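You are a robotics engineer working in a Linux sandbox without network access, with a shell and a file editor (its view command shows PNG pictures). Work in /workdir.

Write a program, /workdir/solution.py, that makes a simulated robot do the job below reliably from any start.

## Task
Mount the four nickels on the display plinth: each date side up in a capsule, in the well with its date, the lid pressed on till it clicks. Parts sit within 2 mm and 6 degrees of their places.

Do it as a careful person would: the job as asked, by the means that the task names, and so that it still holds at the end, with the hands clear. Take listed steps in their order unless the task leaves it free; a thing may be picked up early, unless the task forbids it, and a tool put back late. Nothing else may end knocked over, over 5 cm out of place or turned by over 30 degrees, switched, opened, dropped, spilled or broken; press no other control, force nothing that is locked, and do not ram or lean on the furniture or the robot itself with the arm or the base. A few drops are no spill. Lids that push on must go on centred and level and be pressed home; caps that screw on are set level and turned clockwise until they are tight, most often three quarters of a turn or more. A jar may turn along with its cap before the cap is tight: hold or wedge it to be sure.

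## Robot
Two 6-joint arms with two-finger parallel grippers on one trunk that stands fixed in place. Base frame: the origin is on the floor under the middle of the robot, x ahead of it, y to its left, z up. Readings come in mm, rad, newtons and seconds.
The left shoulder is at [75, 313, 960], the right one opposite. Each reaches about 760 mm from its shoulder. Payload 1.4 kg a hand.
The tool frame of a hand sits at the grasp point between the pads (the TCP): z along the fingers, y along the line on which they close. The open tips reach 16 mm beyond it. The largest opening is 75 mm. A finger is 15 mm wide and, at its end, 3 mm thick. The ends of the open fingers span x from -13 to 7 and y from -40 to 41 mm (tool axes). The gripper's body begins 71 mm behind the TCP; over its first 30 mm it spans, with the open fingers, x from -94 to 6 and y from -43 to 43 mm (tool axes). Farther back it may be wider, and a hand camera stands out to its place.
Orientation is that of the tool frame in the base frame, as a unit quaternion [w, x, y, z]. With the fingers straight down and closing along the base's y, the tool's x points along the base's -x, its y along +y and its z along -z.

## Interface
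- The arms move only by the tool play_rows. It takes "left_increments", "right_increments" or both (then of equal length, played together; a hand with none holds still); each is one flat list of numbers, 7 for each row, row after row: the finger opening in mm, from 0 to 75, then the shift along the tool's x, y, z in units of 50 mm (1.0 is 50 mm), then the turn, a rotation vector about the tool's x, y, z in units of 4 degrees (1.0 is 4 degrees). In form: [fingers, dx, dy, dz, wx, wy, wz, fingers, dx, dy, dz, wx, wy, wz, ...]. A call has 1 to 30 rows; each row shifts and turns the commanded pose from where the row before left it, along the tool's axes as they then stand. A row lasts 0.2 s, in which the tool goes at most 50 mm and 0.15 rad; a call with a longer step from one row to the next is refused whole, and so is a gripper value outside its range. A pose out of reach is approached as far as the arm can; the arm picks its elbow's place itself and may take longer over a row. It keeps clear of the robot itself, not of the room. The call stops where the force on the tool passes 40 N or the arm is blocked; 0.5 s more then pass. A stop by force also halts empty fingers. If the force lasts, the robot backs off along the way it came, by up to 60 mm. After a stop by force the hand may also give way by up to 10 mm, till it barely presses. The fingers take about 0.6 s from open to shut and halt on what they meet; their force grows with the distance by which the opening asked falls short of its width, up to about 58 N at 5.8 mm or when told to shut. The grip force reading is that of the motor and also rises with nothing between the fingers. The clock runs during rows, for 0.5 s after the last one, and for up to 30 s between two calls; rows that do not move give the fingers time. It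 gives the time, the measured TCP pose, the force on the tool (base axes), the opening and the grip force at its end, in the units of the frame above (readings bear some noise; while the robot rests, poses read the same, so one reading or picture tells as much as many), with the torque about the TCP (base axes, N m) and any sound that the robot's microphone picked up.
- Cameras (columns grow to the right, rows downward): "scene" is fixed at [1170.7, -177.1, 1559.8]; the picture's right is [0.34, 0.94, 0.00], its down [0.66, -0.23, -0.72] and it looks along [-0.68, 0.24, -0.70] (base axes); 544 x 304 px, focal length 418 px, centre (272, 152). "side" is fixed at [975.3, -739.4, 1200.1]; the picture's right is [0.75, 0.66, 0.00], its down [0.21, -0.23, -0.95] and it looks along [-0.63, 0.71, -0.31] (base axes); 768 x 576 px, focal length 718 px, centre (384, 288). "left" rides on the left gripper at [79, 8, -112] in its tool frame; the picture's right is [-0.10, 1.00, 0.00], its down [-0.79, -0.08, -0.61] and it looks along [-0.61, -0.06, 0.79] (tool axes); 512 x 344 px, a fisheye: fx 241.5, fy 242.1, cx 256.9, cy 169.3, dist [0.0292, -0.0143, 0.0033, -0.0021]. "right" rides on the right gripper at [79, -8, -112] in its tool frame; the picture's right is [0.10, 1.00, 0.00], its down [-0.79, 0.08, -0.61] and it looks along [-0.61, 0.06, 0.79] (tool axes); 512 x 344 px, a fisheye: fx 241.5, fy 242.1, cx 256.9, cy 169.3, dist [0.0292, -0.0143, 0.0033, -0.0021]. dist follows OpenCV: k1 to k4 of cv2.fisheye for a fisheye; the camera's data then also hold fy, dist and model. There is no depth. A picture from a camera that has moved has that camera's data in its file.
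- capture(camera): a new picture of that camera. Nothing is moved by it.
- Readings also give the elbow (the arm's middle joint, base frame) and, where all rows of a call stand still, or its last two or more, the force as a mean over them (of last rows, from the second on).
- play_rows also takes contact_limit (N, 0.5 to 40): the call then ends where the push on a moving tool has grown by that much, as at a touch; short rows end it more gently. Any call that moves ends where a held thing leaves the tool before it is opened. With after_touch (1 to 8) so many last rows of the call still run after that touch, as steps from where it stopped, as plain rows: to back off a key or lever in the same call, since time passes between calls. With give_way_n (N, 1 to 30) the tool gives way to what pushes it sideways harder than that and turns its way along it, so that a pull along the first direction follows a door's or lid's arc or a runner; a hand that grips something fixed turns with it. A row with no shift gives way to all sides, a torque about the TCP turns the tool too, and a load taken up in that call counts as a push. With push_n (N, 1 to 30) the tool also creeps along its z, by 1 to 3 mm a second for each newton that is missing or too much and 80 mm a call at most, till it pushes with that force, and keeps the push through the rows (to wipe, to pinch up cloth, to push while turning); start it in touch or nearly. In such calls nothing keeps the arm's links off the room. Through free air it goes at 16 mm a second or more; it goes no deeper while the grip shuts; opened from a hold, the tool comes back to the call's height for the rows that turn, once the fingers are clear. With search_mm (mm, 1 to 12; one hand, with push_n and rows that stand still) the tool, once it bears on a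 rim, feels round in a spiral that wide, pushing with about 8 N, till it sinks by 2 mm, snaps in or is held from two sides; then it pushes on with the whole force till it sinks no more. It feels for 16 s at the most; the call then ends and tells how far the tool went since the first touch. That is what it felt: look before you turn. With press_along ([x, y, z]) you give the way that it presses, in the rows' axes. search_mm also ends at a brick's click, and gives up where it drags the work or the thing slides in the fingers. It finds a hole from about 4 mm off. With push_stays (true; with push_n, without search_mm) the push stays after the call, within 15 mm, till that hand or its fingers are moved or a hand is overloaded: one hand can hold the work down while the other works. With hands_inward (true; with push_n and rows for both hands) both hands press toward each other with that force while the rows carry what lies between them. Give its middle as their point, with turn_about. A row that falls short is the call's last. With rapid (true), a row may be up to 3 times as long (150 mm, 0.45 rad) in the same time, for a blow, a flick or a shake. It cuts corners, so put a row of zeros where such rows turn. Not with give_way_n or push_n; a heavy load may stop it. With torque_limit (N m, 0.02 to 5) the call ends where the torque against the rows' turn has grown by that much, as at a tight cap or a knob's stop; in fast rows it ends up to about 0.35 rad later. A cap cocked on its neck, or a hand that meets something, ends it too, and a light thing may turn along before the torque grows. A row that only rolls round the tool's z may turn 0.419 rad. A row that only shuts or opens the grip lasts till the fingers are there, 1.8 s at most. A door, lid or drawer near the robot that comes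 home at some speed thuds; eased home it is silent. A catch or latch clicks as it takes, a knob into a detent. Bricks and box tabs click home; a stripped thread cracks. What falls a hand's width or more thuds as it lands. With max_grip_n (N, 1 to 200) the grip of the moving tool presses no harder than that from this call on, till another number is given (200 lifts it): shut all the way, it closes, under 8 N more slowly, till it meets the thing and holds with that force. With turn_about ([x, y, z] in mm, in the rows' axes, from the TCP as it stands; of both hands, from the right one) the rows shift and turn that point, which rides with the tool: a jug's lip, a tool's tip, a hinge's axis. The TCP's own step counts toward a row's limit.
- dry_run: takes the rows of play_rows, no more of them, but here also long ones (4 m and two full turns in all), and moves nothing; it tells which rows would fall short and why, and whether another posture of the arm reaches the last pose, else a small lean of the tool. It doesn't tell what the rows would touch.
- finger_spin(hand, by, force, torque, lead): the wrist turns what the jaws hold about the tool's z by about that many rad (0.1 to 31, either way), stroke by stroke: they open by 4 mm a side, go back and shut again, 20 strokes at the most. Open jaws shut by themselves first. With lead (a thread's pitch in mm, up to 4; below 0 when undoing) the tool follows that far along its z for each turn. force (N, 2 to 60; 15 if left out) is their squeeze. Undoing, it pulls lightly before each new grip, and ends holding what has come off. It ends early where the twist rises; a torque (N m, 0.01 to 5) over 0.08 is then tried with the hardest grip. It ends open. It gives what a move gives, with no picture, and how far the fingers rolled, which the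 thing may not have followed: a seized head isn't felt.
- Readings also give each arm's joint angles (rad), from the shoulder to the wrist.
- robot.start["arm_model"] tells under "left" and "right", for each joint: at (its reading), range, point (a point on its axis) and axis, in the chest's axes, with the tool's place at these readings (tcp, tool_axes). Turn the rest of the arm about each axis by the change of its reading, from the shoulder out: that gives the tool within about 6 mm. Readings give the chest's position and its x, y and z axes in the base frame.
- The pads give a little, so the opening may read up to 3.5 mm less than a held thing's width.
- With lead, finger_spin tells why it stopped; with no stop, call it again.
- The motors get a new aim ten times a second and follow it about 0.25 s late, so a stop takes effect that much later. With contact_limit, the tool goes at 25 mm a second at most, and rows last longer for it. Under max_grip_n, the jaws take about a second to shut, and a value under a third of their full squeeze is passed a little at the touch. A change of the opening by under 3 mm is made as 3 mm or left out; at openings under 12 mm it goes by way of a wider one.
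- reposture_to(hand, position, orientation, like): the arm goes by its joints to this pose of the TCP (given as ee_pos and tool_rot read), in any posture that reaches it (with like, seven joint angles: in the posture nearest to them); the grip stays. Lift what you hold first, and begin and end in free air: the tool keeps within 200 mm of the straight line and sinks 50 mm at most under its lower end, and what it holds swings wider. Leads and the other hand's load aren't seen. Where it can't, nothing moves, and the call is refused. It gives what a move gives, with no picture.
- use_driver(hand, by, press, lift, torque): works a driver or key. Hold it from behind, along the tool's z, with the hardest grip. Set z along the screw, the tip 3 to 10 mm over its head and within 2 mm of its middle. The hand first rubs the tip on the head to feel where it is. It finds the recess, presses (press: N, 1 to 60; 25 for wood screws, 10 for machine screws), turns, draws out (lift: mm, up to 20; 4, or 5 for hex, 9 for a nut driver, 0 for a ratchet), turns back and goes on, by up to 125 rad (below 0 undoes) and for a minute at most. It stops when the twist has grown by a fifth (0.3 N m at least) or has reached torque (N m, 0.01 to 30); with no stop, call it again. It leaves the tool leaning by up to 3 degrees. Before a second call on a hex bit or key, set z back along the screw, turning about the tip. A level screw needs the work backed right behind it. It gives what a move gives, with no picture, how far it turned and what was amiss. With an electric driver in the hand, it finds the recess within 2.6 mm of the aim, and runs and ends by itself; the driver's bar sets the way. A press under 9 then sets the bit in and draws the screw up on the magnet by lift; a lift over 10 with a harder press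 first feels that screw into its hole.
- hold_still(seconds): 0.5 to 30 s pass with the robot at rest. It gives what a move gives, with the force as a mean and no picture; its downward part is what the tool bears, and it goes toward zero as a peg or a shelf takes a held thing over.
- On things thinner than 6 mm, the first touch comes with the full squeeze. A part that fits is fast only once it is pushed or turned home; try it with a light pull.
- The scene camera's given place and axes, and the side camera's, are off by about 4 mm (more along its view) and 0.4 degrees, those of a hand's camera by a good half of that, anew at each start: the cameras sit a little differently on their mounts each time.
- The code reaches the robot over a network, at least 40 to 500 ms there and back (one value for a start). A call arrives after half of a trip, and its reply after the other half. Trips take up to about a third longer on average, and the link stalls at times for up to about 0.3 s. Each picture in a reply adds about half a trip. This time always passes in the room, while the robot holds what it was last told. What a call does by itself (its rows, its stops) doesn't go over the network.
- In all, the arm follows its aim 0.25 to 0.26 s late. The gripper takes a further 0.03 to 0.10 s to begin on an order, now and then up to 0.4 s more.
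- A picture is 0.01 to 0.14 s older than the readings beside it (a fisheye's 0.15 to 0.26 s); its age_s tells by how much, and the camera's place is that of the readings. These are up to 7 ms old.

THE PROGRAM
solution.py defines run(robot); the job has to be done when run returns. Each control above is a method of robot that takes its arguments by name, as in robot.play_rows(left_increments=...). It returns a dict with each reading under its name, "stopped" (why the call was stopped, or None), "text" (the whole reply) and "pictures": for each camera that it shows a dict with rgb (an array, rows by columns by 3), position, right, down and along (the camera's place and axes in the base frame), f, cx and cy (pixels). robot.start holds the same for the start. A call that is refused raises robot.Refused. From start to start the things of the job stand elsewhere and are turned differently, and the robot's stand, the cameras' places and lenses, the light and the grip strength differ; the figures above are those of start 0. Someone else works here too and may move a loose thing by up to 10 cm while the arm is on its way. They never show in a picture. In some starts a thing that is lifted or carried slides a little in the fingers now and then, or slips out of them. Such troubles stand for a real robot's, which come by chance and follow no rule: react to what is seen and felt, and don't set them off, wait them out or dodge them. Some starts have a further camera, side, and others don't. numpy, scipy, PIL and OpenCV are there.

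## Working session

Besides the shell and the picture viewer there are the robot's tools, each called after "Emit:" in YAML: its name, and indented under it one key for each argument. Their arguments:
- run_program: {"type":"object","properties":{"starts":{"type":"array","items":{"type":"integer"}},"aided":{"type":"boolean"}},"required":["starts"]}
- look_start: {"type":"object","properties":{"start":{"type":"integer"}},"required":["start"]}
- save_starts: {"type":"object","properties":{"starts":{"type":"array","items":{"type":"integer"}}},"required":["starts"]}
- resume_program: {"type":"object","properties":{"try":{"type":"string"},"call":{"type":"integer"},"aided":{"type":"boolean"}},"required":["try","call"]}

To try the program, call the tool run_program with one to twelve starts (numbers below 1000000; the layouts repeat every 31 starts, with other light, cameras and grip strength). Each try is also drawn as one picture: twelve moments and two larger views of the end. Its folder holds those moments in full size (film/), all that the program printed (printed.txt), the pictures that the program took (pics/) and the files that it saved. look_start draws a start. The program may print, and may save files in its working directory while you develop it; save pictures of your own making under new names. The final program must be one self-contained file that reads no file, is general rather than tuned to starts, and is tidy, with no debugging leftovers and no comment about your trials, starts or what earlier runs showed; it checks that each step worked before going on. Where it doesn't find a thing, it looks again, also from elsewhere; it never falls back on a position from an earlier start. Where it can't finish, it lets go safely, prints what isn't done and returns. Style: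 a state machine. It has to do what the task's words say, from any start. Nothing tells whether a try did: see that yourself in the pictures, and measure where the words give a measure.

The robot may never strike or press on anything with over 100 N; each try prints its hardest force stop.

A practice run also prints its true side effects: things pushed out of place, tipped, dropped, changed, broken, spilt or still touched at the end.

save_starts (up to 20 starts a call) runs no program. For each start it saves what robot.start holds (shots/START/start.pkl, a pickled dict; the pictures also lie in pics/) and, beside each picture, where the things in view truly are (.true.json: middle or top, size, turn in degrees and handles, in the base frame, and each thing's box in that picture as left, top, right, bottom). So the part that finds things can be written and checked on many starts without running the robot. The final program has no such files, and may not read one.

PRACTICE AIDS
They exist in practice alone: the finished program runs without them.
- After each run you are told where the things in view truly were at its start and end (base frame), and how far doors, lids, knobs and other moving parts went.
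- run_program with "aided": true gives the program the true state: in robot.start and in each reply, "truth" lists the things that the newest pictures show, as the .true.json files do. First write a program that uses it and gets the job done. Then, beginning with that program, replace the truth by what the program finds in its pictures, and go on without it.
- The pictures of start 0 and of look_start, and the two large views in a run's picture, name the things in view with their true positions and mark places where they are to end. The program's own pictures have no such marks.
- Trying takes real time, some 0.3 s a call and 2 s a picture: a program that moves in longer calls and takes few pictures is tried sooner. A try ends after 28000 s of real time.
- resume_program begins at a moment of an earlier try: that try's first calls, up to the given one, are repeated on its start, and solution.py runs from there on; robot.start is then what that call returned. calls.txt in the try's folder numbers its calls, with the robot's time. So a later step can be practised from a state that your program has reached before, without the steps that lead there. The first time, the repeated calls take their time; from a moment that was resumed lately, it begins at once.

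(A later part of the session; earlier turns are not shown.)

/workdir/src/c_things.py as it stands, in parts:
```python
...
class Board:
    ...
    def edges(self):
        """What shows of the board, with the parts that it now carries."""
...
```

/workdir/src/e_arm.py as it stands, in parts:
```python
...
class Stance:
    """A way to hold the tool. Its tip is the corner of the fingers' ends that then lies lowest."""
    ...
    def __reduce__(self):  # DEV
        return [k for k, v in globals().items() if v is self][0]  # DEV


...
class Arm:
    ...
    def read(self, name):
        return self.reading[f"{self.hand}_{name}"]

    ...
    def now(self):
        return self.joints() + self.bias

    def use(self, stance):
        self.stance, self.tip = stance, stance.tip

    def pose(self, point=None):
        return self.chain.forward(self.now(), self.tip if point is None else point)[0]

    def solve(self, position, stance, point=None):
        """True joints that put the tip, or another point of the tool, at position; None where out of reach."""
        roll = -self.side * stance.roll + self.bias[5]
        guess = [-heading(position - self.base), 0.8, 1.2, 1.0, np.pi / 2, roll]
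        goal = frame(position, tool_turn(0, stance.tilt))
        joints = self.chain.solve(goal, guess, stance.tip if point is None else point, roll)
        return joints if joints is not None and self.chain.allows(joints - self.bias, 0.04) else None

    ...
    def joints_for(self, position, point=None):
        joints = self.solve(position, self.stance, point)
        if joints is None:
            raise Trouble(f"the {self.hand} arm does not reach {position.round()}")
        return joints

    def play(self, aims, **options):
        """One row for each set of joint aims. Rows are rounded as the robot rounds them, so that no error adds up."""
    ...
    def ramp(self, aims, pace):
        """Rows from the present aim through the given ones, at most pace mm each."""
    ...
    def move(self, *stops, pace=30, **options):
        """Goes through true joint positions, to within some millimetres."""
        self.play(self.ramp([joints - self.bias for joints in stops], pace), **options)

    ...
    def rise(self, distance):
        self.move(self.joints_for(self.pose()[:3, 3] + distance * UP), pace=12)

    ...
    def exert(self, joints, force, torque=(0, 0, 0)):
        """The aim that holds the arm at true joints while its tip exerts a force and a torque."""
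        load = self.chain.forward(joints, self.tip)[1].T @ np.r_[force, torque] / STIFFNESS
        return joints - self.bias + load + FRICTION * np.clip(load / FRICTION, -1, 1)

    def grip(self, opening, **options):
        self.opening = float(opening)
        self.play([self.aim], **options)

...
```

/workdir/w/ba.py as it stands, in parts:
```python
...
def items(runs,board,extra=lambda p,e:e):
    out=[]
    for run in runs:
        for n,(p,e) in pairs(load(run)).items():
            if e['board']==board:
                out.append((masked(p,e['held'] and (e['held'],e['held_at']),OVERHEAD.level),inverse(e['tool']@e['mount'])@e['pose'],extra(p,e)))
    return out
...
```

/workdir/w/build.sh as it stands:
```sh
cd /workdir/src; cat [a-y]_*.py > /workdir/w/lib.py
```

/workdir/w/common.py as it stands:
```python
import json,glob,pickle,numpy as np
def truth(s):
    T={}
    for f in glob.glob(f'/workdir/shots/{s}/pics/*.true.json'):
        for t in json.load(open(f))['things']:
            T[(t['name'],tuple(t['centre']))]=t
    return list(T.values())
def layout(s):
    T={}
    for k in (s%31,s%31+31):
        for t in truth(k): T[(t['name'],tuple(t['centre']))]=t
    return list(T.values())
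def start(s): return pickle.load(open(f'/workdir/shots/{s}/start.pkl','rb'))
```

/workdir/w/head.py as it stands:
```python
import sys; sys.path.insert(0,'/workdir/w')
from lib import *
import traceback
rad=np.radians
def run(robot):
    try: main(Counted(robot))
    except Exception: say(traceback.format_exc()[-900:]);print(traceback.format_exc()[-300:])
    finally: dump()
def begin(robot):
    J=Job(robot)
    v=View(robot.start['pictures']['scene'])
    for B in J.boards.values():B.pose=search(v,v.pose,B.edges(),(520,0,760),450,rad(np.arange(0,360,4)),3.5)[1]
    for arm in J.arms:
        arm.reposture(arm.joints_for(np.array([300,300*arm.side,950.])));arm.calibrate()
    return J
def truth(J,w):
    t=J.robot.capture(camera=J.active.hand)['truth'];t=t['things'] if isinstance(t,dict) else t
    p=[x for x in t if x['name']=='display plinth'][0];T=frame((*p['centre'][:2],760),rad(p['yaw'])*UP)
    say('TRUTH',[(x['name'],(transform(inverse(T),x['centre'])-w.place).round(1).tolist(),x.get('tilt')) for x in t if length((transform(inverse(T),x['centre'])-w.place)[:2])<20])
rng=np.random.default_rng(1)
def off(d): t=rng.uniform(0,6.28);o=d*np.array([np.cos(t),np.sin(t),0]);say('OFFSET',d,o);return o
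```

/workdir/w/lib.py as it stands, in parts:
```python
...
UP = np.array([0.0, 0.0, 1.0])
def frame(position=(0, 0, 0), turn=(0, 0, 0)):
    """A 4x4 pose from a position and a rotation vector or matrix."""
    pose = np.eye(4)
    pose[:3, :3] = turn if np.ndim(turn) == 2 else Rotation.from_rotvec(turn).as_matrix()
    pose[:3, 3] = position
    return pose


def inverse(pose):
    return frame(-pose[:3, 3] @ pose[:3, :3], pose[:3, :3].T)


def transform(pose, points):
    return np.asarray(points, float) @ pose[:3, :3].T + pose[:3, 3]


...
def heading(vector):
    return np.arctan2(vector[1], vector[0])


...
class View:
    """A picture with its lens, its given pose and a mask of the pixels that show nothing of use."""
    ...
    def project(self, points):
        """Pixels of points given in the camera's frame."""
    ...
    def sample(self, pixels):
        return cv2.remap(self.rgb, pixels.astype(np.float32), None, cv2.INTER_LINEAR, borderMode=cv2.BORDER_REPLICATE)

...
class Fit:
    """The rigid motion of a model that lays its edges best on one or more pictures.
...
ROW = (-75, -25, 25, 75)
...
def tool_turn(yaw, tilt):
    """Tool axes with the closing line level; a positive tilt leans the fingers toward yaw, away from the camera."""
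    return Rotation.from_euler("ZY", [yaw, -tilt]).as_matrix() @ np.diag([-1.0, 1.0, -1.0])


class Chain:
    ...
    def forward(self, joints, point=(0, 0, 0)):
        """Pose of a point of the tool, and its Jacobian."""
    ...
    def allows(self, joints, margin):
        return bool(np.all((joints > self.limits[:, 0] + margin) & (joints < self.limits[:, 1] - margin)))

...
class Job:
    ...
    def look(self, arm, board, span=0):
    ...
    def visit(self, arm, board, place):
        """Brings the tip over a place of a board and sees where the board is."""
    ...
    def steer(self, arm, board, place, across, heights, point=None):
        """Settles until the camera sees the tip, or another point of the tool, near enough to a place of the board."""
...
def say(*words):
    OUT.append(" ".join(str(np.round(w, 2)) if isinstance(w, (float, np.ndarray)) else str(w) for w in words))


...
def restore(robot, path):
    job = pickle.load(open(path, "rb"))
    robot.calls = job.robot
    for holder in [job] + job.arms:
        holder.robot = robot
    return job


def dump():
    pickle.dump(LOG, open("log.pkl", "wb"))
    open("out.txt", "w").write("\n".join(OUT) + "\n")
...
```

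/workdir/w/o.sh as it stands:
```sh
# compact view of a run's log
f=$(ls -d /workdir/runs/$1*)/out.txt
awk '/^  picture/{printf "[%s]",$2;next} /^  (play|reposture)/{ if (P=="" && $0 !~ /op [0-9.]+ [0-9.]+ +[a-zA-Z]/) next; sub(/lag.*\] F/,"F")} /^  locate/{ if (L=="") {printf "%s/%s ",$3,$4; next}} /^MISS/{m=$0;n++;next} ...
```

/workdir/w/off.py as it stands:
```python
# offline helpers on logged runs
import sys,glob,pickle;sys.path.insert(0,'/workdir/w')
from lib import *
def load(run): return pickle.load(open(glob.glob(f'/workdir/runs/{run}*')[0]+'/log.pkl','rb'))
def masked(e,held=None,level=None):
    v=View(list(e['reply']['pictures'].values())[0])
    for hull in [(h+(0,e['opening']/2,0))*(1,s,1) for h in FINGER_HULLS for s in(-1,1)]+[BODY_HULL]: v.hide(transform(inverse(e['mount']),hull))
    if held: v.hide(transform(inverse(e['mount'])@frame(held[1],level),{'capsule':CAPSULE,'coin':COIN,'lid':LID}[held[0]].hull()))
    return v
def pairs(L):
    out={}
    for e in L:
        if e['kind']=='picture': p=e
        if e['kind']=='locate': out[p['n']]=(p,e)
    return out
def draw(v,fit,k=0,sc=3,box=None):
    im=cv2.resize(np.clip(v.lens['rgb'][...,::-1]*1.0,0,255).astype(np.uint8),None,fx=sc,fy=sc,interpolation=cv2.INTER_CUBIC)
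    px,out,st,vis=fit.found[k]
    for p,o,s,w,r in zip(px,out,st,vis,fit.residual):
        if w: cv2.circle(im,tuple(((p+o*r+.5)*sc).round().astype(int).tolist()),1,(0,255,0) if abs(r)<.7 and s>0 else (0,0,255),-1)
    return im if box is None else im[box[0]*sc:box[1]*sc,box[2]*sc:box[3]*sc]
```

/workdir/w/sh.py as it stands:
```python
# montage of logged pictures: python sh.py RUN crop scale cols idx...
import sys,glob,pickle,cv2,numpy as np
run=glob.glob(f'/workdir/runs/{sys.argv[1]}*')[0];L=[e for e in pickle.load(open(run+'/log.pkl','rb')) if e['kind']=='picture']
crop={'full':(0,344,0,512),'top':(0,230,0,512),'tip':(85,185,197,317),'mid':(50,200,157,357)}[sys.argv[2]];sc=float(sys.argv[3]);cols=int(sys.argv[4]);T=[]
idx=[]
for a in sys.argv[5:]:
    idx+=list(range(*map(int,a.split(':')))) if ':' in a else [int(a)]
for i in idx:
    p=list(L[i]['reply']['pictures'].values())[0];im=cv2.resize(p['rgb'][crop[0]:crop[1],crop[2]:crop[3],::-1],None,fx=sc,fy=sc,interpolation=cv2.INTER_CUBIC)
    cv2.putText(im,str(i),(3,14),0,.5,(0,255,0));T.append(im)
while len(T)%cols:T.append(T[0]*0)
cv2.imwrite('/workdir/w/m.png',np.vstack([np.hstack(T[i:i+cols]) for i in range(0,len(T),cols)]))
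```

```bash
cd /workdir; P=1 sh w/o.sh 018 | tail -75
```

```text
 reposture l 2.6 tip [302.99 301.69 949.83] F [2.4, 1.1, 0.1] op 75.1 0.0 
 play l 4.4 tip [300.54 301.04 949.41] F [0.2, 0.2, 0.4] op 20.0 0.0 
[0] play l 6.2 tip [300.85 301.06 949.43] F [2.2, 0.3, -0.4] op 44.9 0.0 
[1] play l 8.1 tip [300.46 300.9 949.4 ] F [-0.6, 0.3, -0.2] op 75.1 0.0 
[2] calibrate 0.77 [-1.11 -1.53 -0.42] -0.18
 reposture r 9.7 tip [ 301.73 -301.97 949.48] F [2.4, -0.5, 1.4] op 75.1 0.0 
 play r 11.4 tip [ 300.22 -300.32 948.99] F [2.4, -0.5, 0.2] op 20.3 0.1 
[3] play r 13.2 tip [ 300.13 -300.53 948.92] F [1.2, -0.4, 1.0] op 45.2 0.0 
[4] play r 15.1 tip [ 300.13 -300.53 948.92] F [1.9, 0.3, 0.1] op 75.1 0.0 
[5] calibrate 0.92 [-2.14 1.54 1.47] -0.14
 play l 17.6 tip [483.13 300.75 896.7 ] F [0.4, 0.2, 0.9] op 75.1 0.1 
TRUTH [652.0, 91.0, 769.0] 22.0 scene [650.34 90.61] 22.02 448 0.98
 play l 21.7 tip [578.43 77.44 823.06] F [-1.7, 0.0, -0.6] op 0.0 44.4 
[6]424/0.93  play l 25.3 tip [569.21 77.74 790.14] F [-5.5, 3.4, 0.1] op 0.0 44.9 
[7]373/0.87 (2)MISS [-1.32 -1.71  2.32]  play l 28.8 tip [570.38 80. 779.03] F [1.3, -0.7, 0.7] op 0.0 44.2 
[8]342/0.83 (2)MISS [ 0.85  1.04 -1.4 ] CHECKPOINT 22
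DIR [-0.44 0.9 0. ]
 play l 31.7 tip [564.46 80.93 773.21] F [-2.3, 1.7, 6.4] op 0.0 44.8 
[9]334/0.82  play l 34.4 tip [565.92 84.33 774.72] F [3.0, -3.3, 5.7] op 0.0 44.2 
TRUTH [652.0, 91.0, 769.0] 22.0 scene [650.33 90.61] 22.02 441 0.97
[10]323/0.8 F 2 tip [-4.96 7.64 0.59] lead [-33.88 27.91 -39.75 0.1 0.15 0.02]
 play l 37.0 tip [563.9 83.83 775.67] F [3.4, -4.7, 6.3] op 0.0 44.5 
TRUTH [652.0, 91.0, 769.0] 22.0 scene [650.32 90.62] 22.02 442 0.97
[11]324/0.8 F 4 tip [-5.89 8.83 1.18] lead [-40.66 42.59 -46.87 0.13 0.18 0.04]
 play l 39.7 tip [561.65 87.17 776.25] F [2.0, -5.4, 6.9] op 0.0 44.8 
TRUTH [652.0, 91.0, 769.0] 21.0 scene [650.33 90.65] 21.98 442 0.97
[12]308/0.77 F 6 tip [-5.82 13.48 1.83] lead [-48.07 51.43 -52.85 0.17 0.21 0.06]
 play l 42.5 tip [560.48 92.05 777.3 ] F [3.4, -7.8, 7.8] op 0.0 44.6 
TRUTH [652.0, 91.0, 769.0] 21.0 scene [650.29 90.73] 21.96 441 0.97
[13]299/0.76 F 8 tip [-4.93 19.21 2.18] lead [-57.22 61.82 -58.29 0.2 0.24 0.07]
 play l 45.5 tip [566.32 87.16 784.17] F [-0.3, -0.6, 1.4] op 0.0 44.4 stopped in row 5 (left hand): the arm was blocked (hand on something outside); the commanded pose is now the measured one stops so far: 1 stopped in row 5 (lef
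Traceback (most recent call last):
 File "solution.py", line 6, in run
 try: main(Counted(robot))
 ~~~~^^^^^^^^^^^^^^^^
 File "solution.py", line 39, in main
 a.play(a.ramp([aim],5)+[aim]*2);ptruth(J,a);J.look(a,P);say('F',F,'tip',transform(inverse(P.pose),a.pose()[:3,3])-fl,'lead',difference(a.command,a.read_pose()))
 ~~~~~~^^^^^^^^^^^^^^^^^^^^^^^^^
 File "/workdir/w/lib.py", line 441, in play
 raise Trouble(self.reading["stopped"])
lib.Trouble: stopped in row 5 (left hand): the arm was blocked (hand on something outside); the commanded pose is now the measured one
```

```bash
cd /workdir; cat runs/018_start0/calls.txt | tail -22 | cut -c1-200; python w/sh.py 018 full 1 3 6 8 9 11 12 13; grep -a "blocked" runs/018_start0/out.txt | cut -c1-600
```

```text
16 17.8 s capture
17 21.7 s play_rows
18 21.9 s capture
19 25.3 s play_rows
20 25.5 s capture
21 28.8 s play_rows
22 29.0 s capture
23 31.7 s play_rows
24 31.9 s capture
25 34.4 s play_rows
26 34.6 s capture
27 35.0 s capture
28 37.0 s play_rows
29 37.2 s capture
30 37.6 s capture
31 39.7 s play_rows
32 39.9 s capture
33 40.3 s capture
34 42.5 s play_rows
35 42.7 s capture
36 43.1 s capture
37 45.5 s play_rows
  play l 45.5 tip [566.32  87.16 784.17] lag [-51.6  59.2  62.9 242.5 126.2 -29.3] F [-0.3, -0.6, 1.4] op 0.0 44.4 stopped in row 5 (left hand): the arm was blocked (hand on something outside); the commanded pose is now the measured one stops so far: 1 stopped in row 5 (left hand): the arm was blocked (hand on something outside); the commanded pose is now the measured one
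lib.Trouble: stopped in row 5 (left hand): the arm was blocked (hand on something outside); the commanded pose is now the measured one
```

View /workdir/w/m.png

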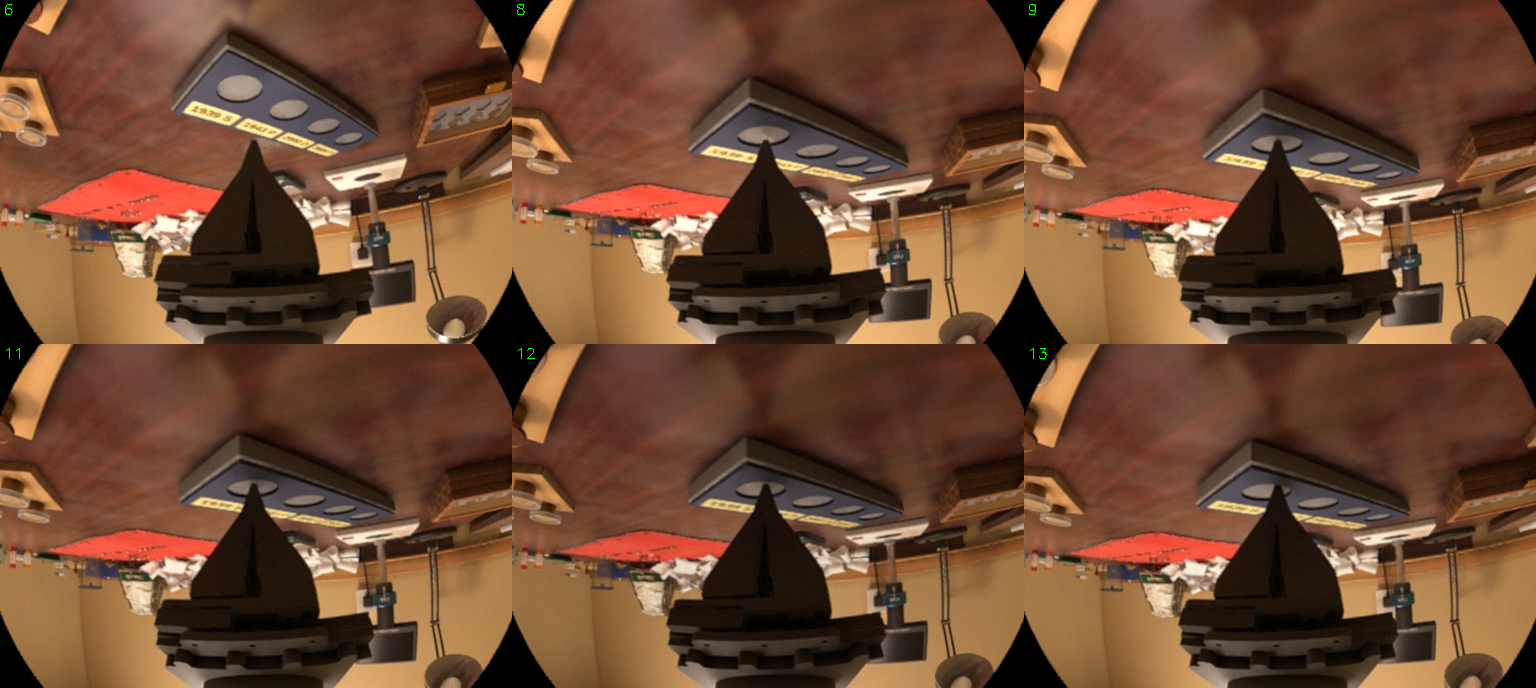

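```bash
cd /workdir; grep -a "play" runs/018_start0/out.txt | tail -7 | cut -c1-170; grep -a -B3 -A1 "^FORCE" runs/017_start22/out.txt | grep -a "play\|FORCE" | cut -c1-200 | head -24; grep -a "blocked" runs/01[0-7]*/out.txt | cut -c1-260; ls runs/018_start0; grep -al "stopped" runs/*/printed.txt
```

```text
  play l 34.4 tip [565.92  84.33 774.72] lag [-13.1  35.5  36.7 100.9  33.8  -9.7] F [3.0, -3.3, 5.7] op 0.0 44.2 
  play l 37.0 tip [563.9   83.83 775.67] lag [-26.6  39.9  46.7 130.5  58.  -17.6] F [3.4, -4.7, 6.3] op 0.0 44.5 
  play l 39.7 tip [561.65  87.17 776.25] lag [-31.1  49.2  48.4 158.9  80.3 -19.8] F [2.0, -5.4, 6.9] op 0.0 44.8 
  play l 42.5 tip [560.48  92.05 777.3 ] lag [-40.1  53.1  60.9 183.5  97.3 -23.1] F [3.4, -7.8, 7.8] op 0.0 44.6 
  play l 45.5 tip [566.32  87.16 784.17] lag [-51.6  59.2  62.9 242.5 126.2 -29.3] F [-0.3, -0.6, 1.4] op 0.0 44.4 stopped in row 5 (left hand): the arm was blocked (hand
    a.play(a.ramp([aim],5)+[aim]*2);ptruth(J,a);J.look(a,P);say('F',F,'tip',transform(inverse(P.pose),a.pose()[:3,3])-fl,'lead',difference(a.command,a.read_pose()))
  File "/workdir/w/lib.py", line 441, in play
  play r 683.9 tip [504.21  74.79 783.37] lag [-0.2 27.8 19.5  6.7 31.8  0.1] F [-6.6, -2.9, 4.4] op 3.5 0.1 
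FORCE 2 [ 0.41 -0.5   1.86]
  play r 686.8 tip [503.85  74.45 782.75] lag [ 0.8 45.1 53.1 11.3 81.   2.3] F [-3.4, -1.8, 7.5] op 3.5 0.0 
FORCE 6 [ 0.07 -0.47  1.42]
  play r 689.5 tip [502.51  75.18 782.64] lag [ -1.   92.5  25.2  60.4 129.5   0.1] F [0.9, -0.1, 12.9] op 3.5 0.1 
FORCE 10 [-0.27 -0.27  1.03]
  play r 692.2 tip [502.31  74.2  781.44] lag [  0.4 108.6  59.8  62.  176.    2.3] F [-2.1, -0.9, 16.1] op 3.5 0.0  heard: snap
FORCE 14 [-0.01 -0.03 -0.14]
  play r 695.4 tip [503.59  80.53 786.86] lag [  1.8 128.3  88.8  93.4 263.7   2.9] F [7.5, 3.3, 1.6] op 3.8 0.2 stopped in row 6 (right hand): the arm was blocked (hand on something outside); the com
runs/017_start22/out.txt:  play r 695.4 tip [503.59  80.53 786.86] lag [  1.8 128.3  88.8  93.4 263.7   2.9] F [7.5, 3.3, 1.6] op 3.8 0.2 stopped in row 6 (right hand): the arm was blocked (hand on something outside); the commanded pose is now the measured one
runs/017_start22/out.txt:lib.Trouble: stopped in row 6 (right hand): the arm was blocked (hand on something outside); the commanded pose is now the measured one
calls.txt
film
film.png
job22.pkl
log.pkl
out.txt
pics
printed.txt
solution.py
runs/004_start1/printed.txt
runs/006_start1/printed.txt
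runs/017_start22/printed.txt
runs/018_start0/printed.txt
```

```bash
cd /workdir; cat >> w/head.py <<'E'
def ptruth(J,arm):
    r=J.robot.capture(camera='scene');t=r['truth'];t=t['things'] if isinstance(t,dict) else t
    p=[x for x in t if x['name']=='display plinth'];p=p[0] if p else dict(centre=0,yaw=0);v=View(r['pictures']['scene']);B=J.plinth
    f=Fit([(v,B.edges(),inverse(v.pose)@B.pose)],[20,20,1e-3,1e-5,1e-5,.15],(12,9,6,4,3,2,2));T=B.pose@f.motion
    say('TRUTH',p['centre'],p['yaw'],'scene',T[:2,3],np.degrees(heading(T[:,0])),f.count,f.share);B.pose=T
def aligned(a,p,line,tilt):
    best=[]
    for roll in np.arange(-1.3,1.31,.05):
        S=Stance(tilt,roll);q=a.solve(p,S)
        if q is not None: best.append((abs(np.sin(heading(a.chain.forward(q)[0][:,1])-line)),roll))
    say('ALIGN',min(best));return Stance(tilt,min(best)[1])
E
sed -i 's/        return \[k for k, v in globals().items() if v is self\]\[0\]  # DEV/        return ([k for k, v in globals().items() if v is self] + [(Stance, (np.degrees(self.tilt), self.roll))])[0]  # DEV/' src/e_arm.py; sh w/build.sh
cat w/head.py - > solution.py <<'E'
def main(robot):
    J=restore(robot,'/workdir/runs/018_start0/job22.pkl');a,b=J.arms;P=J.plinth
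    a.rise(40)
    for y,th,N in((34,12,20),(-22,36,20)):
        fl=np.array([-75,y,16.]);a.opening=th+20.
        a.use(aligned(a,transform(P.pose,fl),heading(P.pose[:,1]),36))
        J.visit(a,P,fl);J.steer(a,P,fl+12*UP,4,(-4,4));J.steer(a,P,fl+4*UP,2,(-2,2))
        g=a.joints_for(transform(P.pose,fl))
        a.play(a.ramp([a.exert(g,-1*UP)],6)+[a.exert(g,-1*UP)]);J.look(a,P);say('tip',transform(inverse(P.pose),a.pose()[:3,3])-fl)
        a.grip(0,max_grip_n=N);J.look(a,P);say('tip',transform(inverse(P.pose),a.pose()[:3,3])-fl)
        d=-P.pose[:3,0]
        try:
          for F in(3,5,6,7,8,9,10):
            g=a.joints_for(a.pose()[:3,3]+3*d);aim=a.exert(g,F*d+.2*F*UP)
            a.play(a.ramp([aim],8)+[aim]*2);ptruth(J,a);J.look(a,P);say('F',F,'tip',transform(inverse(P.pose),a.pose()[:3,3])-fl)
            if a.read('opening')<5 or P.pose[0,3]<630:break
        except Trouble as e:say(e)
        a.move(a.now());a.grip(th+20);a.rise(40);ptruth(J,a)
E
```

```text
(no output)
```

Emit:
resume_program:
  try: "runs/018_start0"
  call: 22
  aided: true

```text
start 0: the program ran to its end; ended at 93 s after 50 calls; force stops 0; side effects: none; picture: runs/019_start0/film.png
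truly, at the start (base frame, mm): display plinth middle [652.0, 91.0, 769.0], turned 22.0 degrees; coin capsule middle [542.0, 348.0, 780.0], turned -94.0 degrees; old nickel middle [434.0, 136.0, 780.0], turned -116.0 degrees; coin capsule middle [538.0, 292.0, 780.0], turned -94.0 degrees; dark war nickel middle [440.0, 37.0, 780.0], turned -91.0 degrees; coin capsule middle [601.0, 344.0, 780.0], turned -94.0 degrees; shiny nickel middle [430.0, 186.0, 780.0], turned -66.0 degrees; coin capsule middle [597.0, 288.0, 780.0], turned -94.0 degrees; modern nickel middle [437.0, 87.0, 780.0], turned -41.0 degrees; capsule lid middle [408.0, -99.0, 781.0], turned -58.0 degrees; capsule lid middle [438.0, -147.0, 781.0], turned -58.0 degrees; capsule lid middle [459.0, -68.0, 781.0], turned -58.0 degrees; capsule lid middle [489.0, -115.0, 781.0], turned -58.0 degrees; lid board middle [448.0, -107.0, 771.0], turned -58.0 degrees; capsule board middle [570.0, 318.0, 768.0], turned -94.0 degrees
truly, at the end (base frame, mm): display plinth middle [629.0, 81.0, 769.0], turned 23.0 degrees; coin capsule middle [542.0, 348.0, 780.0], turned -94.0 degrees; old nickel middle [434.0, 136.0, 780.0], turned -116.0 degrees; coin capsule middle [538.0, 292.0, 780.0], turned -94.0 degrees; dark war nickel middle [440.0, 37.0, 780.0], turned -91.0 degrees; coin capsule middle [601.0, 344.0, 780.0], turned -94.0 degrees; shiny nickel middle [430.0, 186.0, 780.0], turned -66.0 degrees; coin capsule middle [597.0, 288.0, 780.0], turned -94.0 degrees; modern nickel middle [437.0, 87.0, 780.0], turned -41.0 degrees; capsule lid middle [408.0, -99.0, 781.0], turned -58.0 degrees; capsule lid middle [438.0, -147.0, 781.0], turned -58.0 degrees; capsule lid middle [459.0, -68.0, 781.0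], turned -58.0 degrees; capsule lid middle [489.0, -115.0, 781.0], turned -58.0 degrees; find board middle [423.0, 111.0, 769.0], turned -86.0 degrees; lid board middle [448.0, -107.0, 771.0], turned -58.0 degrees; scale power button middle [828.0, -2.0, 775.0], slid to -0.0 (shut 0.0, open 2.0)
truly, parts that move: coin case lid turns from 0 (shut) to 105 (open) degrees: -0 at the start, -0 to -0 on the way, -0 at the end; scale power button slides from 0 (shut) to 2 (open) mm: -0 at the start, -0 to -0 on the way, -0 at the end
```

```bash
cd /workdir; grep -av "picture\|MISS" runs/019*/out.txt | cut -c1-170 | sed 's/  */ /g'
```

```text
 play l 30.7 tip [565.82 82.08 806.7 ] lag [ 1.4 -12.5 -20.3 15.9 3.8 2. ] F [0.1, -0.5, -2.0] op 0.0 44.6 
ALIGN (np.float64(0.02243099839597479), np.float64(-0.7999999999999996))
 play l 33.3 tip [557.78 94.8 810.05] lag [ -8.6 -22.3 15.2 -12.4 7. 9. ] F [6.1, -3.4, -1.5] op 31.9 0.1 
 locate plinth 339 0.94 [-2.57 -0.44 1.61] [-0.02 -0.23 -0.06] [ 0.15 0.01 -0.17 0.07]
 play l 37.0 tip [560.63 99.9 786.86] lag [-3.1 2.9 -3.7 1.9 -3.8 2. ] F [-3.9, 1.9, 0.3] op 31.9 0.0 
 locate plinth 295 0.91 [-0.72 -0.32 -1.28] [0.14 0.01 0.09] [ 0.11 -0.05 -0.19 0.06]
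 play l 40.5 tip [561.63 97.63 779.85] lag [-2.5 3.6 -1.2 3.9 -0.4 1. ] F [0.8, -0.6, -0.1] op 31.9 0.0 
 locate plinth 271 0.9 [-0.72 -1. 0.42] [-0.02 0.05 -0.19] [ 0.11 -0.01 -0.16 0.08]
 play l 42.4 tip [558.62 98.29 775.8 ] lag [-0.9 15.2 5.3 7.9 -5.4 1. ] F [-0.2, 0.8, 2.1] op 31.9 0.2 
 locate plinth 252 0.88 [-0.37 -0.15 -0.69] [0.14 0.01 0.03] [ 0.12 -0.01 -0.14 0.07]
tip [-1.73 0.85 0.48]
 play l 45.1 tip [559.2 97.31 775.99] lag [-0.1 14.4 5. 10.9 -0.6 1. ] F [-0.4, 1.3, 2.1] op 9.6 19.9 
 locate plinth 203 0.86 [ 0.05 0.98 -0.14] [-0.11 0. -0.15] [ 0.12 -0.01 -0.14 0.01]
tip [-1.77 -0.81 0.13]
 play l 47.2 tip [557.72 94.46 776.46] lag [ 19.3 -6. 29. 44.6 -33.8 1.4] F [7.2, -0.4, 0.6] op 9.6 19.5 
TRUTH [652.0, 91.0, 769.0] 21.0 scene [650.21 90.81] 21.84 442 0.97
 locate plinth 198 0.83 [-3.89 3. -1.51] [-0.37 -0.18 -0.17] [ 0.18 -0.01 -0.11 0.01]
F 3 tip [-5.6 0.8 1.94]
 play l 49.4 tip [555.75 94.54 777.55] lag [ 31. -2.7 24.7 82.9 -59.7 3.4] F [7.4, 1.0, 0.8] op 9.6 20.0 
TRUTH [652.0, 91.0, 769.0] 21.0 scene [650.06 90.73] 21.91 441 0.97
 locate plinth 184 0.76 [-3.63 3.01 -1.27] [-0.23 -0.01 -0.15] [ 0.18 -0.04 -0.09 0. ]
F 5 tip [-7.45 1.72 2.81]
 play l 51.6 tip [550.49 92.44 778.28] lag [ 30. 2. 21.1 88.1 -69.1 0.7] F [6.8, 2.7, 0.7] op 9.6 20.4 
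TRUTH [647.0, 89.0, 769.0] 22.0 scene [645.53 89.05] 22.89 442 0.97
 locate plinth 183 0.77 [-2.85 3.84 -1.08] [-0.1 -0.02 -0.13] [ 0.21 -0.05 -0.09 0.01]
F 6 tip [-8.37 2.27 3.36]
 play l 53.8 tip [543.97 89.14 779.3 ] lag [ 33.4 1.7 28.7 89.4 -78.9 -0.7] F [7.8, 0.9, 1.1] op 9.6 20.0 
TRUTH [641.0, 87.0, 769.0] 23.0 scene [639.69 86.63] 23.68 442 0.97
 locate plinth 176 0.76 [-2.5 4.29 -0.08] [-0.23 -0.07 -0.15] [ 0.19 -0.04 -0.08 0.01]
F 7 tip [-9.14 2.46 3.36]
 play l 56.1 tip [530.82 83.56 779.23] lag [ 29.7 8.3 23.8 87.5 -87. -4.6] F [8.3, 1.2, 1.9] op 9.6 20.2 
TRUTH [629.0, 81.0, 769.0] 23.0 scene [627.6 80.54] 23.75 440 0.97
 locate plinth 171 0.76 [-2.61 4.92 -0.46] [-0.04 -0.09 -0.21] [ 0.19 -0.06 -0.08 0. ]
F 8 tip [-9.74 2.83 3.68]
 play l 58.0 tip [532.7 86.44 780.76] lag [ 3.7 1.3 -0.5 2.9 -9.2 -2. ] F [2.1, -0.7, -0.5] op 9.6 19.6 
 play l 59.1 tip [532.04 86.71 780.57] lag [ 4.2 1.5 -0.5 -0.2 -7.3 -1.9] F [-0.5, -0.4, -0.2] op 31.6 0.1 
 play l 60.6 tip [532.12 87.94 811.69] lag [ 3.3 -17.3 -3.6 12.9 2.8 -3.1] F [1.1, -0.7, -1.3] op 31.6 0.0 
TRUTH [629.0, 81.0, 769.0] 23.0 scene [627.58 80.55] 23.72 444 0.98
ALIGN (np.float64(0.016922456362243057), np.float64(-0.9499999999999997))
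 play l 63.2 tip [568.58 31.17 821.42] lag [ 3.3 18.8 -24.6 15.7 3.7 -1.1] F [-7.8, 6.1, 0.8] op 55.7 0.0 
 locate plinth 381 0.93 [-13.58 -2.19 7.54] [ 1.02 0.33 -0.67] [ 0.21 0.07 -0.19 0.12]
 play l 67.0 tip [557.79 35.68 780.1 ] lag [-0.1 -8.9 -3.2 1.5 4.5 2. ] F [2.5, -1.8, -0.6] op 55.7 0.1 
 play l 70.5 tip [559.94 34.73 788.99] lag [ -0.9 -0.3 -10.5 3.4 3.1 1.9] F [-6.5, 4.7, -0.8] op 55.7 0.1 
 locate plinth 343 0.89 [1.24 0.68 0.32] [-0.06 -0.14 0.17] [ 0.17 0.02 -0.21 0.06]
 play l 74.0 tip [564.42 33.97 786.24] lag [-0.1 1.5 5.3 0. 4.6 1.9] F [-2.1, 0.9, 0.0] op 55.7 0.0 
 play l 77.4 tip [558.53 36.44 777.09] lag [-1.2 1.7 -9.4 4.1 4.5 2.1] F [2.4, -2.0, -0.9] op 55.7 0.0 
 play l 80.8 tip [559.85 35.4 780.46] lag [ -2.3 5.9 -10.9 4.2 3.1 2. ] F [1.9, -1.5, -0.7] op 55.7 0.1 
 locate plinth 327 0.88 [-0.25 -0.26 0.2 ] [-0.01 0.02 -0.01] [ 0.17 0.05 -0.16 0.06]
 play l 82.7 tip [558. 36.03 776.28] lag [-0.4 20.1 -1.2 6.3 -6.6 2. ] F [0.4, -0.5, 0.9] op 55.7 0.1 
 locate plinth 315 0.84 [-0.75 -0.05 -0.74] [ 0.03 0.06 -0.03] [ 0.17 0.03 -0.18 0.05]
tip [-1.54 1.97 1.03]
 play l 85.6 tip [558. 36.15 774.57] lag [-0.1 12.8 4.7 3.3 -4.7 1. ] F [-3.0, 2.4, 0.3] op 33.6 17.0 
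 locate plinth 272 0.84 [ 0.22 0.91 -0. ] [ 0.03 0.04 -0.2 ] [ 0.17 -0.02 -0.14 0.04]
tip [-2.05 1.19 -1.43]
 play l 87.7 tip [556.52 32.55 775.1 ] lag [ 21.2 -1.4 11.4 52.7 -38.6 5.1] F [7.4, -3.0, 0.8] op 33.6 17.0 
TRUTH [629.0, 81.0, 769.0] 23.0 scene [627.42 80.78] 23.52 406 0.89
 locate plinth 267 0.83 [-6.19 4.9 0.09] [-0.04 0.11 -0.46] [ 0.18 0.06 -0.13 0.11]
F 3 tip [-3.03 1.21 -0.97]
 play l 89.4 tip [558.14 35.19 775.21] lag [ 1.2 0.6 -2.1 2.6 -6.9 0.1] F [0.9, 0.5, -0.6] op 33.6 16.7 
 play l 90.5 tip [561.38 32.88 775.98] lag [ 3.1 0.7 -2.1 18.5 -0.1 0.1] F [3.4, -2.8, 0.0] op 55.7 0.1 
 play l 92.2 tip [560.59 34.08 814.98] lag [ 3.2 4.8 -11.2 4.3 7.1 0.9] F [0.2, -0.8, -0.4] op 55.7 0.1 
TRUTH [629.0, 81.0, 769.0] 23.0 scene [627.45 80.8 ] 23.52 443 0.97
```

```bash
cd /workdir/w; cat > p1.py <<'E'
from off import *
from common import start,layout
import time
print({(t['name'],t['tilt']) for s in range(31) for t in layout(s) if 'nickel' in t['name']}, {t['name'] for s in range(31) for t in layout(s)})
J=Job(type('R',(),{'start':start(22)}))
Ls=pickle.load(open('lays.pkl','rb'))
SZ=dict(plinth=(210,80),coin=(200,62),capsule=(100,110),lid=(100,110))
W=np.array(ROW)+12j
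def rim(w,h):
    t=np.linspace(-.5,.5,9);return np.r_[t*w+.5j*h,t*w-.5j*h,.5*w+1j*t[2:7:2]*h,-.5*w+1j*t[2:7:2]*h]
def outside(q,sz): return np.hypot(np.maximum(abs(q.real)-sz[0]/2,0),np.maximum(abs(q.imag)-sz[1]/2,0))
def gaps(c,a,B):
    g=[]
    for k in('coin','capsule','lid'):
        bc=B[k][0]+1j*B[k][1];e=np.exp(1j*B[k][2]);f=np.exp(1j*a)[...,None]
        g.append(outside((c[...,None]+f*rim(210,80)-bc)/e,SZ[k]).min(-1));g.append(outside((bc+e*rim(*SZ[k])-c[...,None])/f,(210,80)).min(-1))
    return np.min(g,0)
def plan(B,now,home,wells,limited,R=575,G=12):
    dx,dy,da=[v.ravel() for v in np.meshgrid(np.arange(-200,201,8),np.arange(-200,201,8),np.radians(np.arange(-88,89,4)),indexing='ij')]
    c=home[0]+dx+1j*dy;a=home[1]+da;w=c[:,None]+np.exp(1j*a)[:,None]*W[wells]
    r=np.minimum(abs(w-(60+300j)),abs(w-(60-300j))).max(1);ok=r<R
    if limited: ok&=(np.hypot(dx,dy)<43)&(abs(da)<.43)
    cost=(np.hypot(dx,dy)+100*abs(da))[ok];o=cost.argsort();c,a=c[ok][o],a[ok][o];t=np.linspace(0,1,12)[1:]
    g0=gaps(np.array(now[0]),np.array(now[1]),B)
    for i in range(0,len(c),300):
        g=gaps(now[0]+(c[i:i+300,None]-now[0])*t,now[1]+(a[i:i+300,None]-now[1])*t,B).min(1);k=np.nonzero(g>min(G,g0-1))[0]
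        if len(k): return c[i+k[0]],a[i+k[0]]
def holds(c,a,wells):
    out=[]
    for arm in J.arms:
        for w in wells:
            for nm,p,line in [('x',ROW[w]-22j,np.pi/2)]+([('e',np.sign(ROW[w])*98+12j,0)] if w in(0,3) else []):
                z=c+np.exp(1j*a)*p;b=arm.base[0]+1j*arm.base[1];dev=(a+line+np.pi/2-np.angle(z-b)+np.pi/2)%np.pi-np.pi/2
                out.append((abs(z-b)+0,np.degrees(dev),arm.hand[0],w,nm))
    return out
def reach(dev,tilt):
    arm=J.arms[0]
    for r in range(700,400,-5):
        p=np.array([60+r,300,790.]);q=arm.chain.solve(frame(p,tool_turn(np.radians(dev),np.radians(tilt))),[0,.8,1.2,1,1.57,0],(6.3,0,15.3))
        if q is not None and arm.chain.allows(q,.04): return r
for t in(25,36,42,46):print(t,[(d,reach(d,t)) for d in(0,15,30,45,60,75,90)])
D=[0,15,30,45,60,75,90];RR=[reach(d,42) for d in D]
plans={}
for s,B in Ls.items():
    home=(B['plinth'][0]+1j*B['plinth'][1],B['plinth'][2]);w=home[0]+np.exp(1j*home[1])*W;r=np.minimum(abs(w-(60+300j)),abs(w-(60-300j)));h=int(r.argmin())
    f=lambda g:None if g is None else (np.round(g[0]-home[0]),round(np.degrees(g[1]-home[1])))
    best=lambda g,ws:max((round(np.interp(abs(d),D,RR)-r),round(d),a,w,n) for r,d,a,w,n in holds(*g,ws))
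    if r.max()<590:print(s,'stay');continue
    g=plan(B,home,home,[0,1,2,3],True)
    if g: print(s,'small',f(g),best(home,range(4)));plans[s]=[home,g];continue
    g=plan(B,home,home,[k for k in range(4) if k!=h],False);g2=g and plan(B,g,home,[h],True)
    print(s,'big',f(g),best(home,range(4)),'h',h,'back',f(g2),g2 and (best(g,[h]),best(g2,[h])));plans[s]=[home,g]+([g2] if g2 else [])
pickle.dump(plans,open('plans.pkl','wb'))
E
python p1.py
```

```text
{('modern nickel', 0), ('shiny nickel', 0), ('dark war nickel', 0), ('old nickel', 0)} {'coin capsule', 'display plinth', 'capsule lid', 'capsule board', 'find board', 'lid board', 'modern nickel', 'dark war nickel', 'coin case lid', 'old nickel', 'shiny nickel'}
25 [(0, 590), (15, 585), (30, 580), (45, 570), (60, 555), (75, 540), (90, 520)]
36 [(0, 635), (15, 635), (30, 620), (45, 605), (60, 575), (75, 545), (90, 515)]
42 [(0, 665), (15, 660), (30, 645), (45, 620), (60, 590), (75, 550), (90, 510)]
46 [(0, 680), (15, 675), (30, 660), (45, 635), (60, 595), (75, 550), (90, 500)]
0 big (np.complex128(-72+16j), 28) (74, -44, 'l', 0, 'e') h 0 back (np.complex128(0j), 0) ((145, -11, 'l', 0, 'e'), (74, -44, 'l', 0, 'e'))
1 stay
2 big (np.complex128(-104-24j), -60) (41, -38, 'r', 0, 'x') h 0 back (np.complex128(-32-24j), 0) ((72, -40, 'l', 0, 'x'), (82, -37, 'r', 0, 'x'))
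3 big (np.complex128(-40-16j), -28) (99, 32, 'r', 3, 'e') h 3 back (np.complex128(0j), 0) ((120, 1, 'r', 3, 'e'), (99, 32, 'r', 3, 'e'))
4 small (np.complex128(-40-8j), -20) (118, 41, 'r', 3, 'e')
5 big (np.complex128(-40+16j), 28) (108, -46, 'l', 0, 'e') h 0 back (np.complex128(0j), 0) ((154, -15, 'l', 0, 'e'), (108, -46, 'l', 0, 'e'))
6 small (np.complex128(-32-8j), -16) (102, 16, 'r', 3, 'e')
7 small (np.complex128(-32+24j), -16) (191, -6, 'l', 3, 'x')
8 big (np.complex128(-24+40j), 56) (86, -22, 'r', 0, 'x') h 0 back (np.complex128(0j), 0) ((90, 8, 'l', 0, 'e'), (86, -22, 'r', 0, 'x'))
9 small (np.complex128(-40+8j), 8) (109, -25, 'r', 3, 'e')
10 stay
11 big None (47, 20, 'l', 0, 'e') h 0 back None None
12 big (np.complex128(-88-48j), -44) (74, 6, 'l', 3, 'x') h 3 back (np.complex128(-16+16j), 0) ((87, -9, 'r', 3, 'e'), (95, 5, 'l', 3, 'x'))
13 big (np.complex128(-32+40j), 44) (88, -5, 'r', 0, 'x') h 0 back (np.complex128(0j), 0) ((80, 11, 'l', 0, 'e'), (88, -5, 'r', 0, 'x'))
14 big (np.complex128(-48+16j), -80) (103, 31, 'l', 3, 'x') h 3 back (np.complex128(0j), 0) ((143, 32, 'l', 3, 'e'), (103, 31, 'l', 3, 'x'))
15 big (np.complex128(-112-16j), -36) (121, -16, 'l', 0, 'x') h 0 back (np.complex128(0j), 0) ((178, 33, 'l', 0, 'e'), (121, -16, 'l', 0, 'x'))
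16 stay
17 stay
18 big (np.complex128(-104-16j), 0) (13, 32, 'l', 3, 'e') h 3 back None None
19 small (np.complex128(-16-24j), 0) (162, -44, 'r', 0, 'x')
20 big (np.complex128(-56+32j), 40) (98, -21, 'r', 3, 'x') h 3 back (np.complex128(0j), 0) ((146, 18, 'r', 3, 'x'), (98, -21, 'r', 3, 'x'))
21 big (np.complex128(-88+32j), 0) (105, 39, 'l', 3, 'x') h 3 back (np.complex128(0j), 0) ((197, 40, 'l', 3, 'x'), (105, 39, 'l', 3, 'x'))
22 stay
23 big (np.complex128(-48+16j), 32) (89, -30, 'l', 3, 'e') h 3 back (np.complex128(0j), 0) ((103, 4, 'l', 3, 'e'), (89, -30, 'l', 3, 'e'))
24 stay
25 stay
26 small (np.complex128(-8+0j), -24) (146, 39, 'l', 3, 'x')
27 stay
28 big (np.complex128(-96-144j), 0) (14, -23, 'r', 3, 'e') h 3 back None None
29 stay
30 big (np.complex128(-88+8j), -88) (77, -6, 'r', 3, 'x') h 3 back (np.complex128(-8+0j), -8) ((76, -15, 'r', 3, 'e'), (76, -16, 'r', 3, 'x'))
```

```bash
cd /workdir/w; cat > p2.py <<'E'
from off import *
from common import start
plans=pickle.load(open('plans.pkl','rb'));T=[]
for s,pl in plans.items():
    v=View(start(s)['pictures']['scene']);k=2.4
    x,y=np.meshgrid(900-np.arange(250)*k,420-np.arange(320)*k,indexing='ij')
    im=v.sample(v.project(transform(inverse(v.pose),np.stack([x,y,x*0+760],-1))))[...,::-1].clip(0,255).astype(np.uint8).copy()
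    for t in (.5,1):
        c=pl[0][0]+(pl[1][0]-pl[0][0])*t;a=pl[0][1]+(pl[1][1]-pl[0][1])*t;P=c+np.exp(1j*a)*np.array([105+40j,-105+40j,-105-40j,105-40j])
        cv2.polylines(im,[np.c_[(420-P.imag)/k,(900-P.real)/k].astype(np.int32)],True,(0,255,0) if t==1 else (255,255,0),1)
    cv2.putText(im,str(s),(3,14),0,.5,(0,255,255));T.append(im)
while len(T)%5:T.append(T[0]*0)
cv2.imwrite('m.png',np.vstack([np.hstack(T[i:i+5]) for i in range(0,len(T),5)]))
E
python p2.py
```

```text
Traceback (most recent call last):
  File "/workdir/w/p2.py", line 9, in <module>
    c=pl[0][0]+(pl[1][0]-pl[0][0])*t;a=pl[0][1]+(pl[1][1]-pl[0][1])*t;P=c+np.exp(1j*a)*np.array([105+40j,-105+40j,-105-40j,105-40j])
                ~~~~~^^^
TypeError: 'NoneType' object is not subscriptable
```

View /workdir/w/m.png

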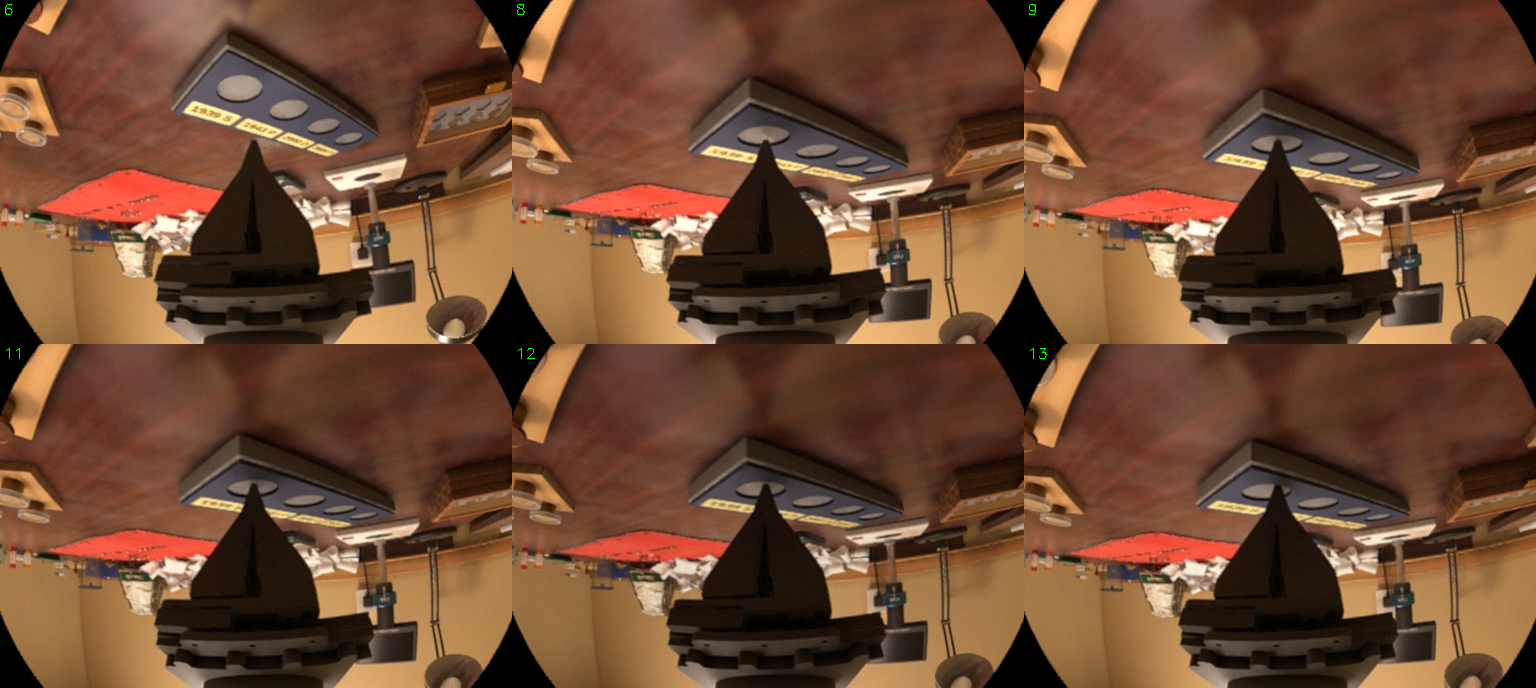

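```bash
cd /workdir/w; sed -i 's/^    v=View(start(s)/    if pl[1] is None: pl[1]=pl[0]\n    v=View(start(s)/' p2.py; python p2.py && echo ok
```

```text
ok
```

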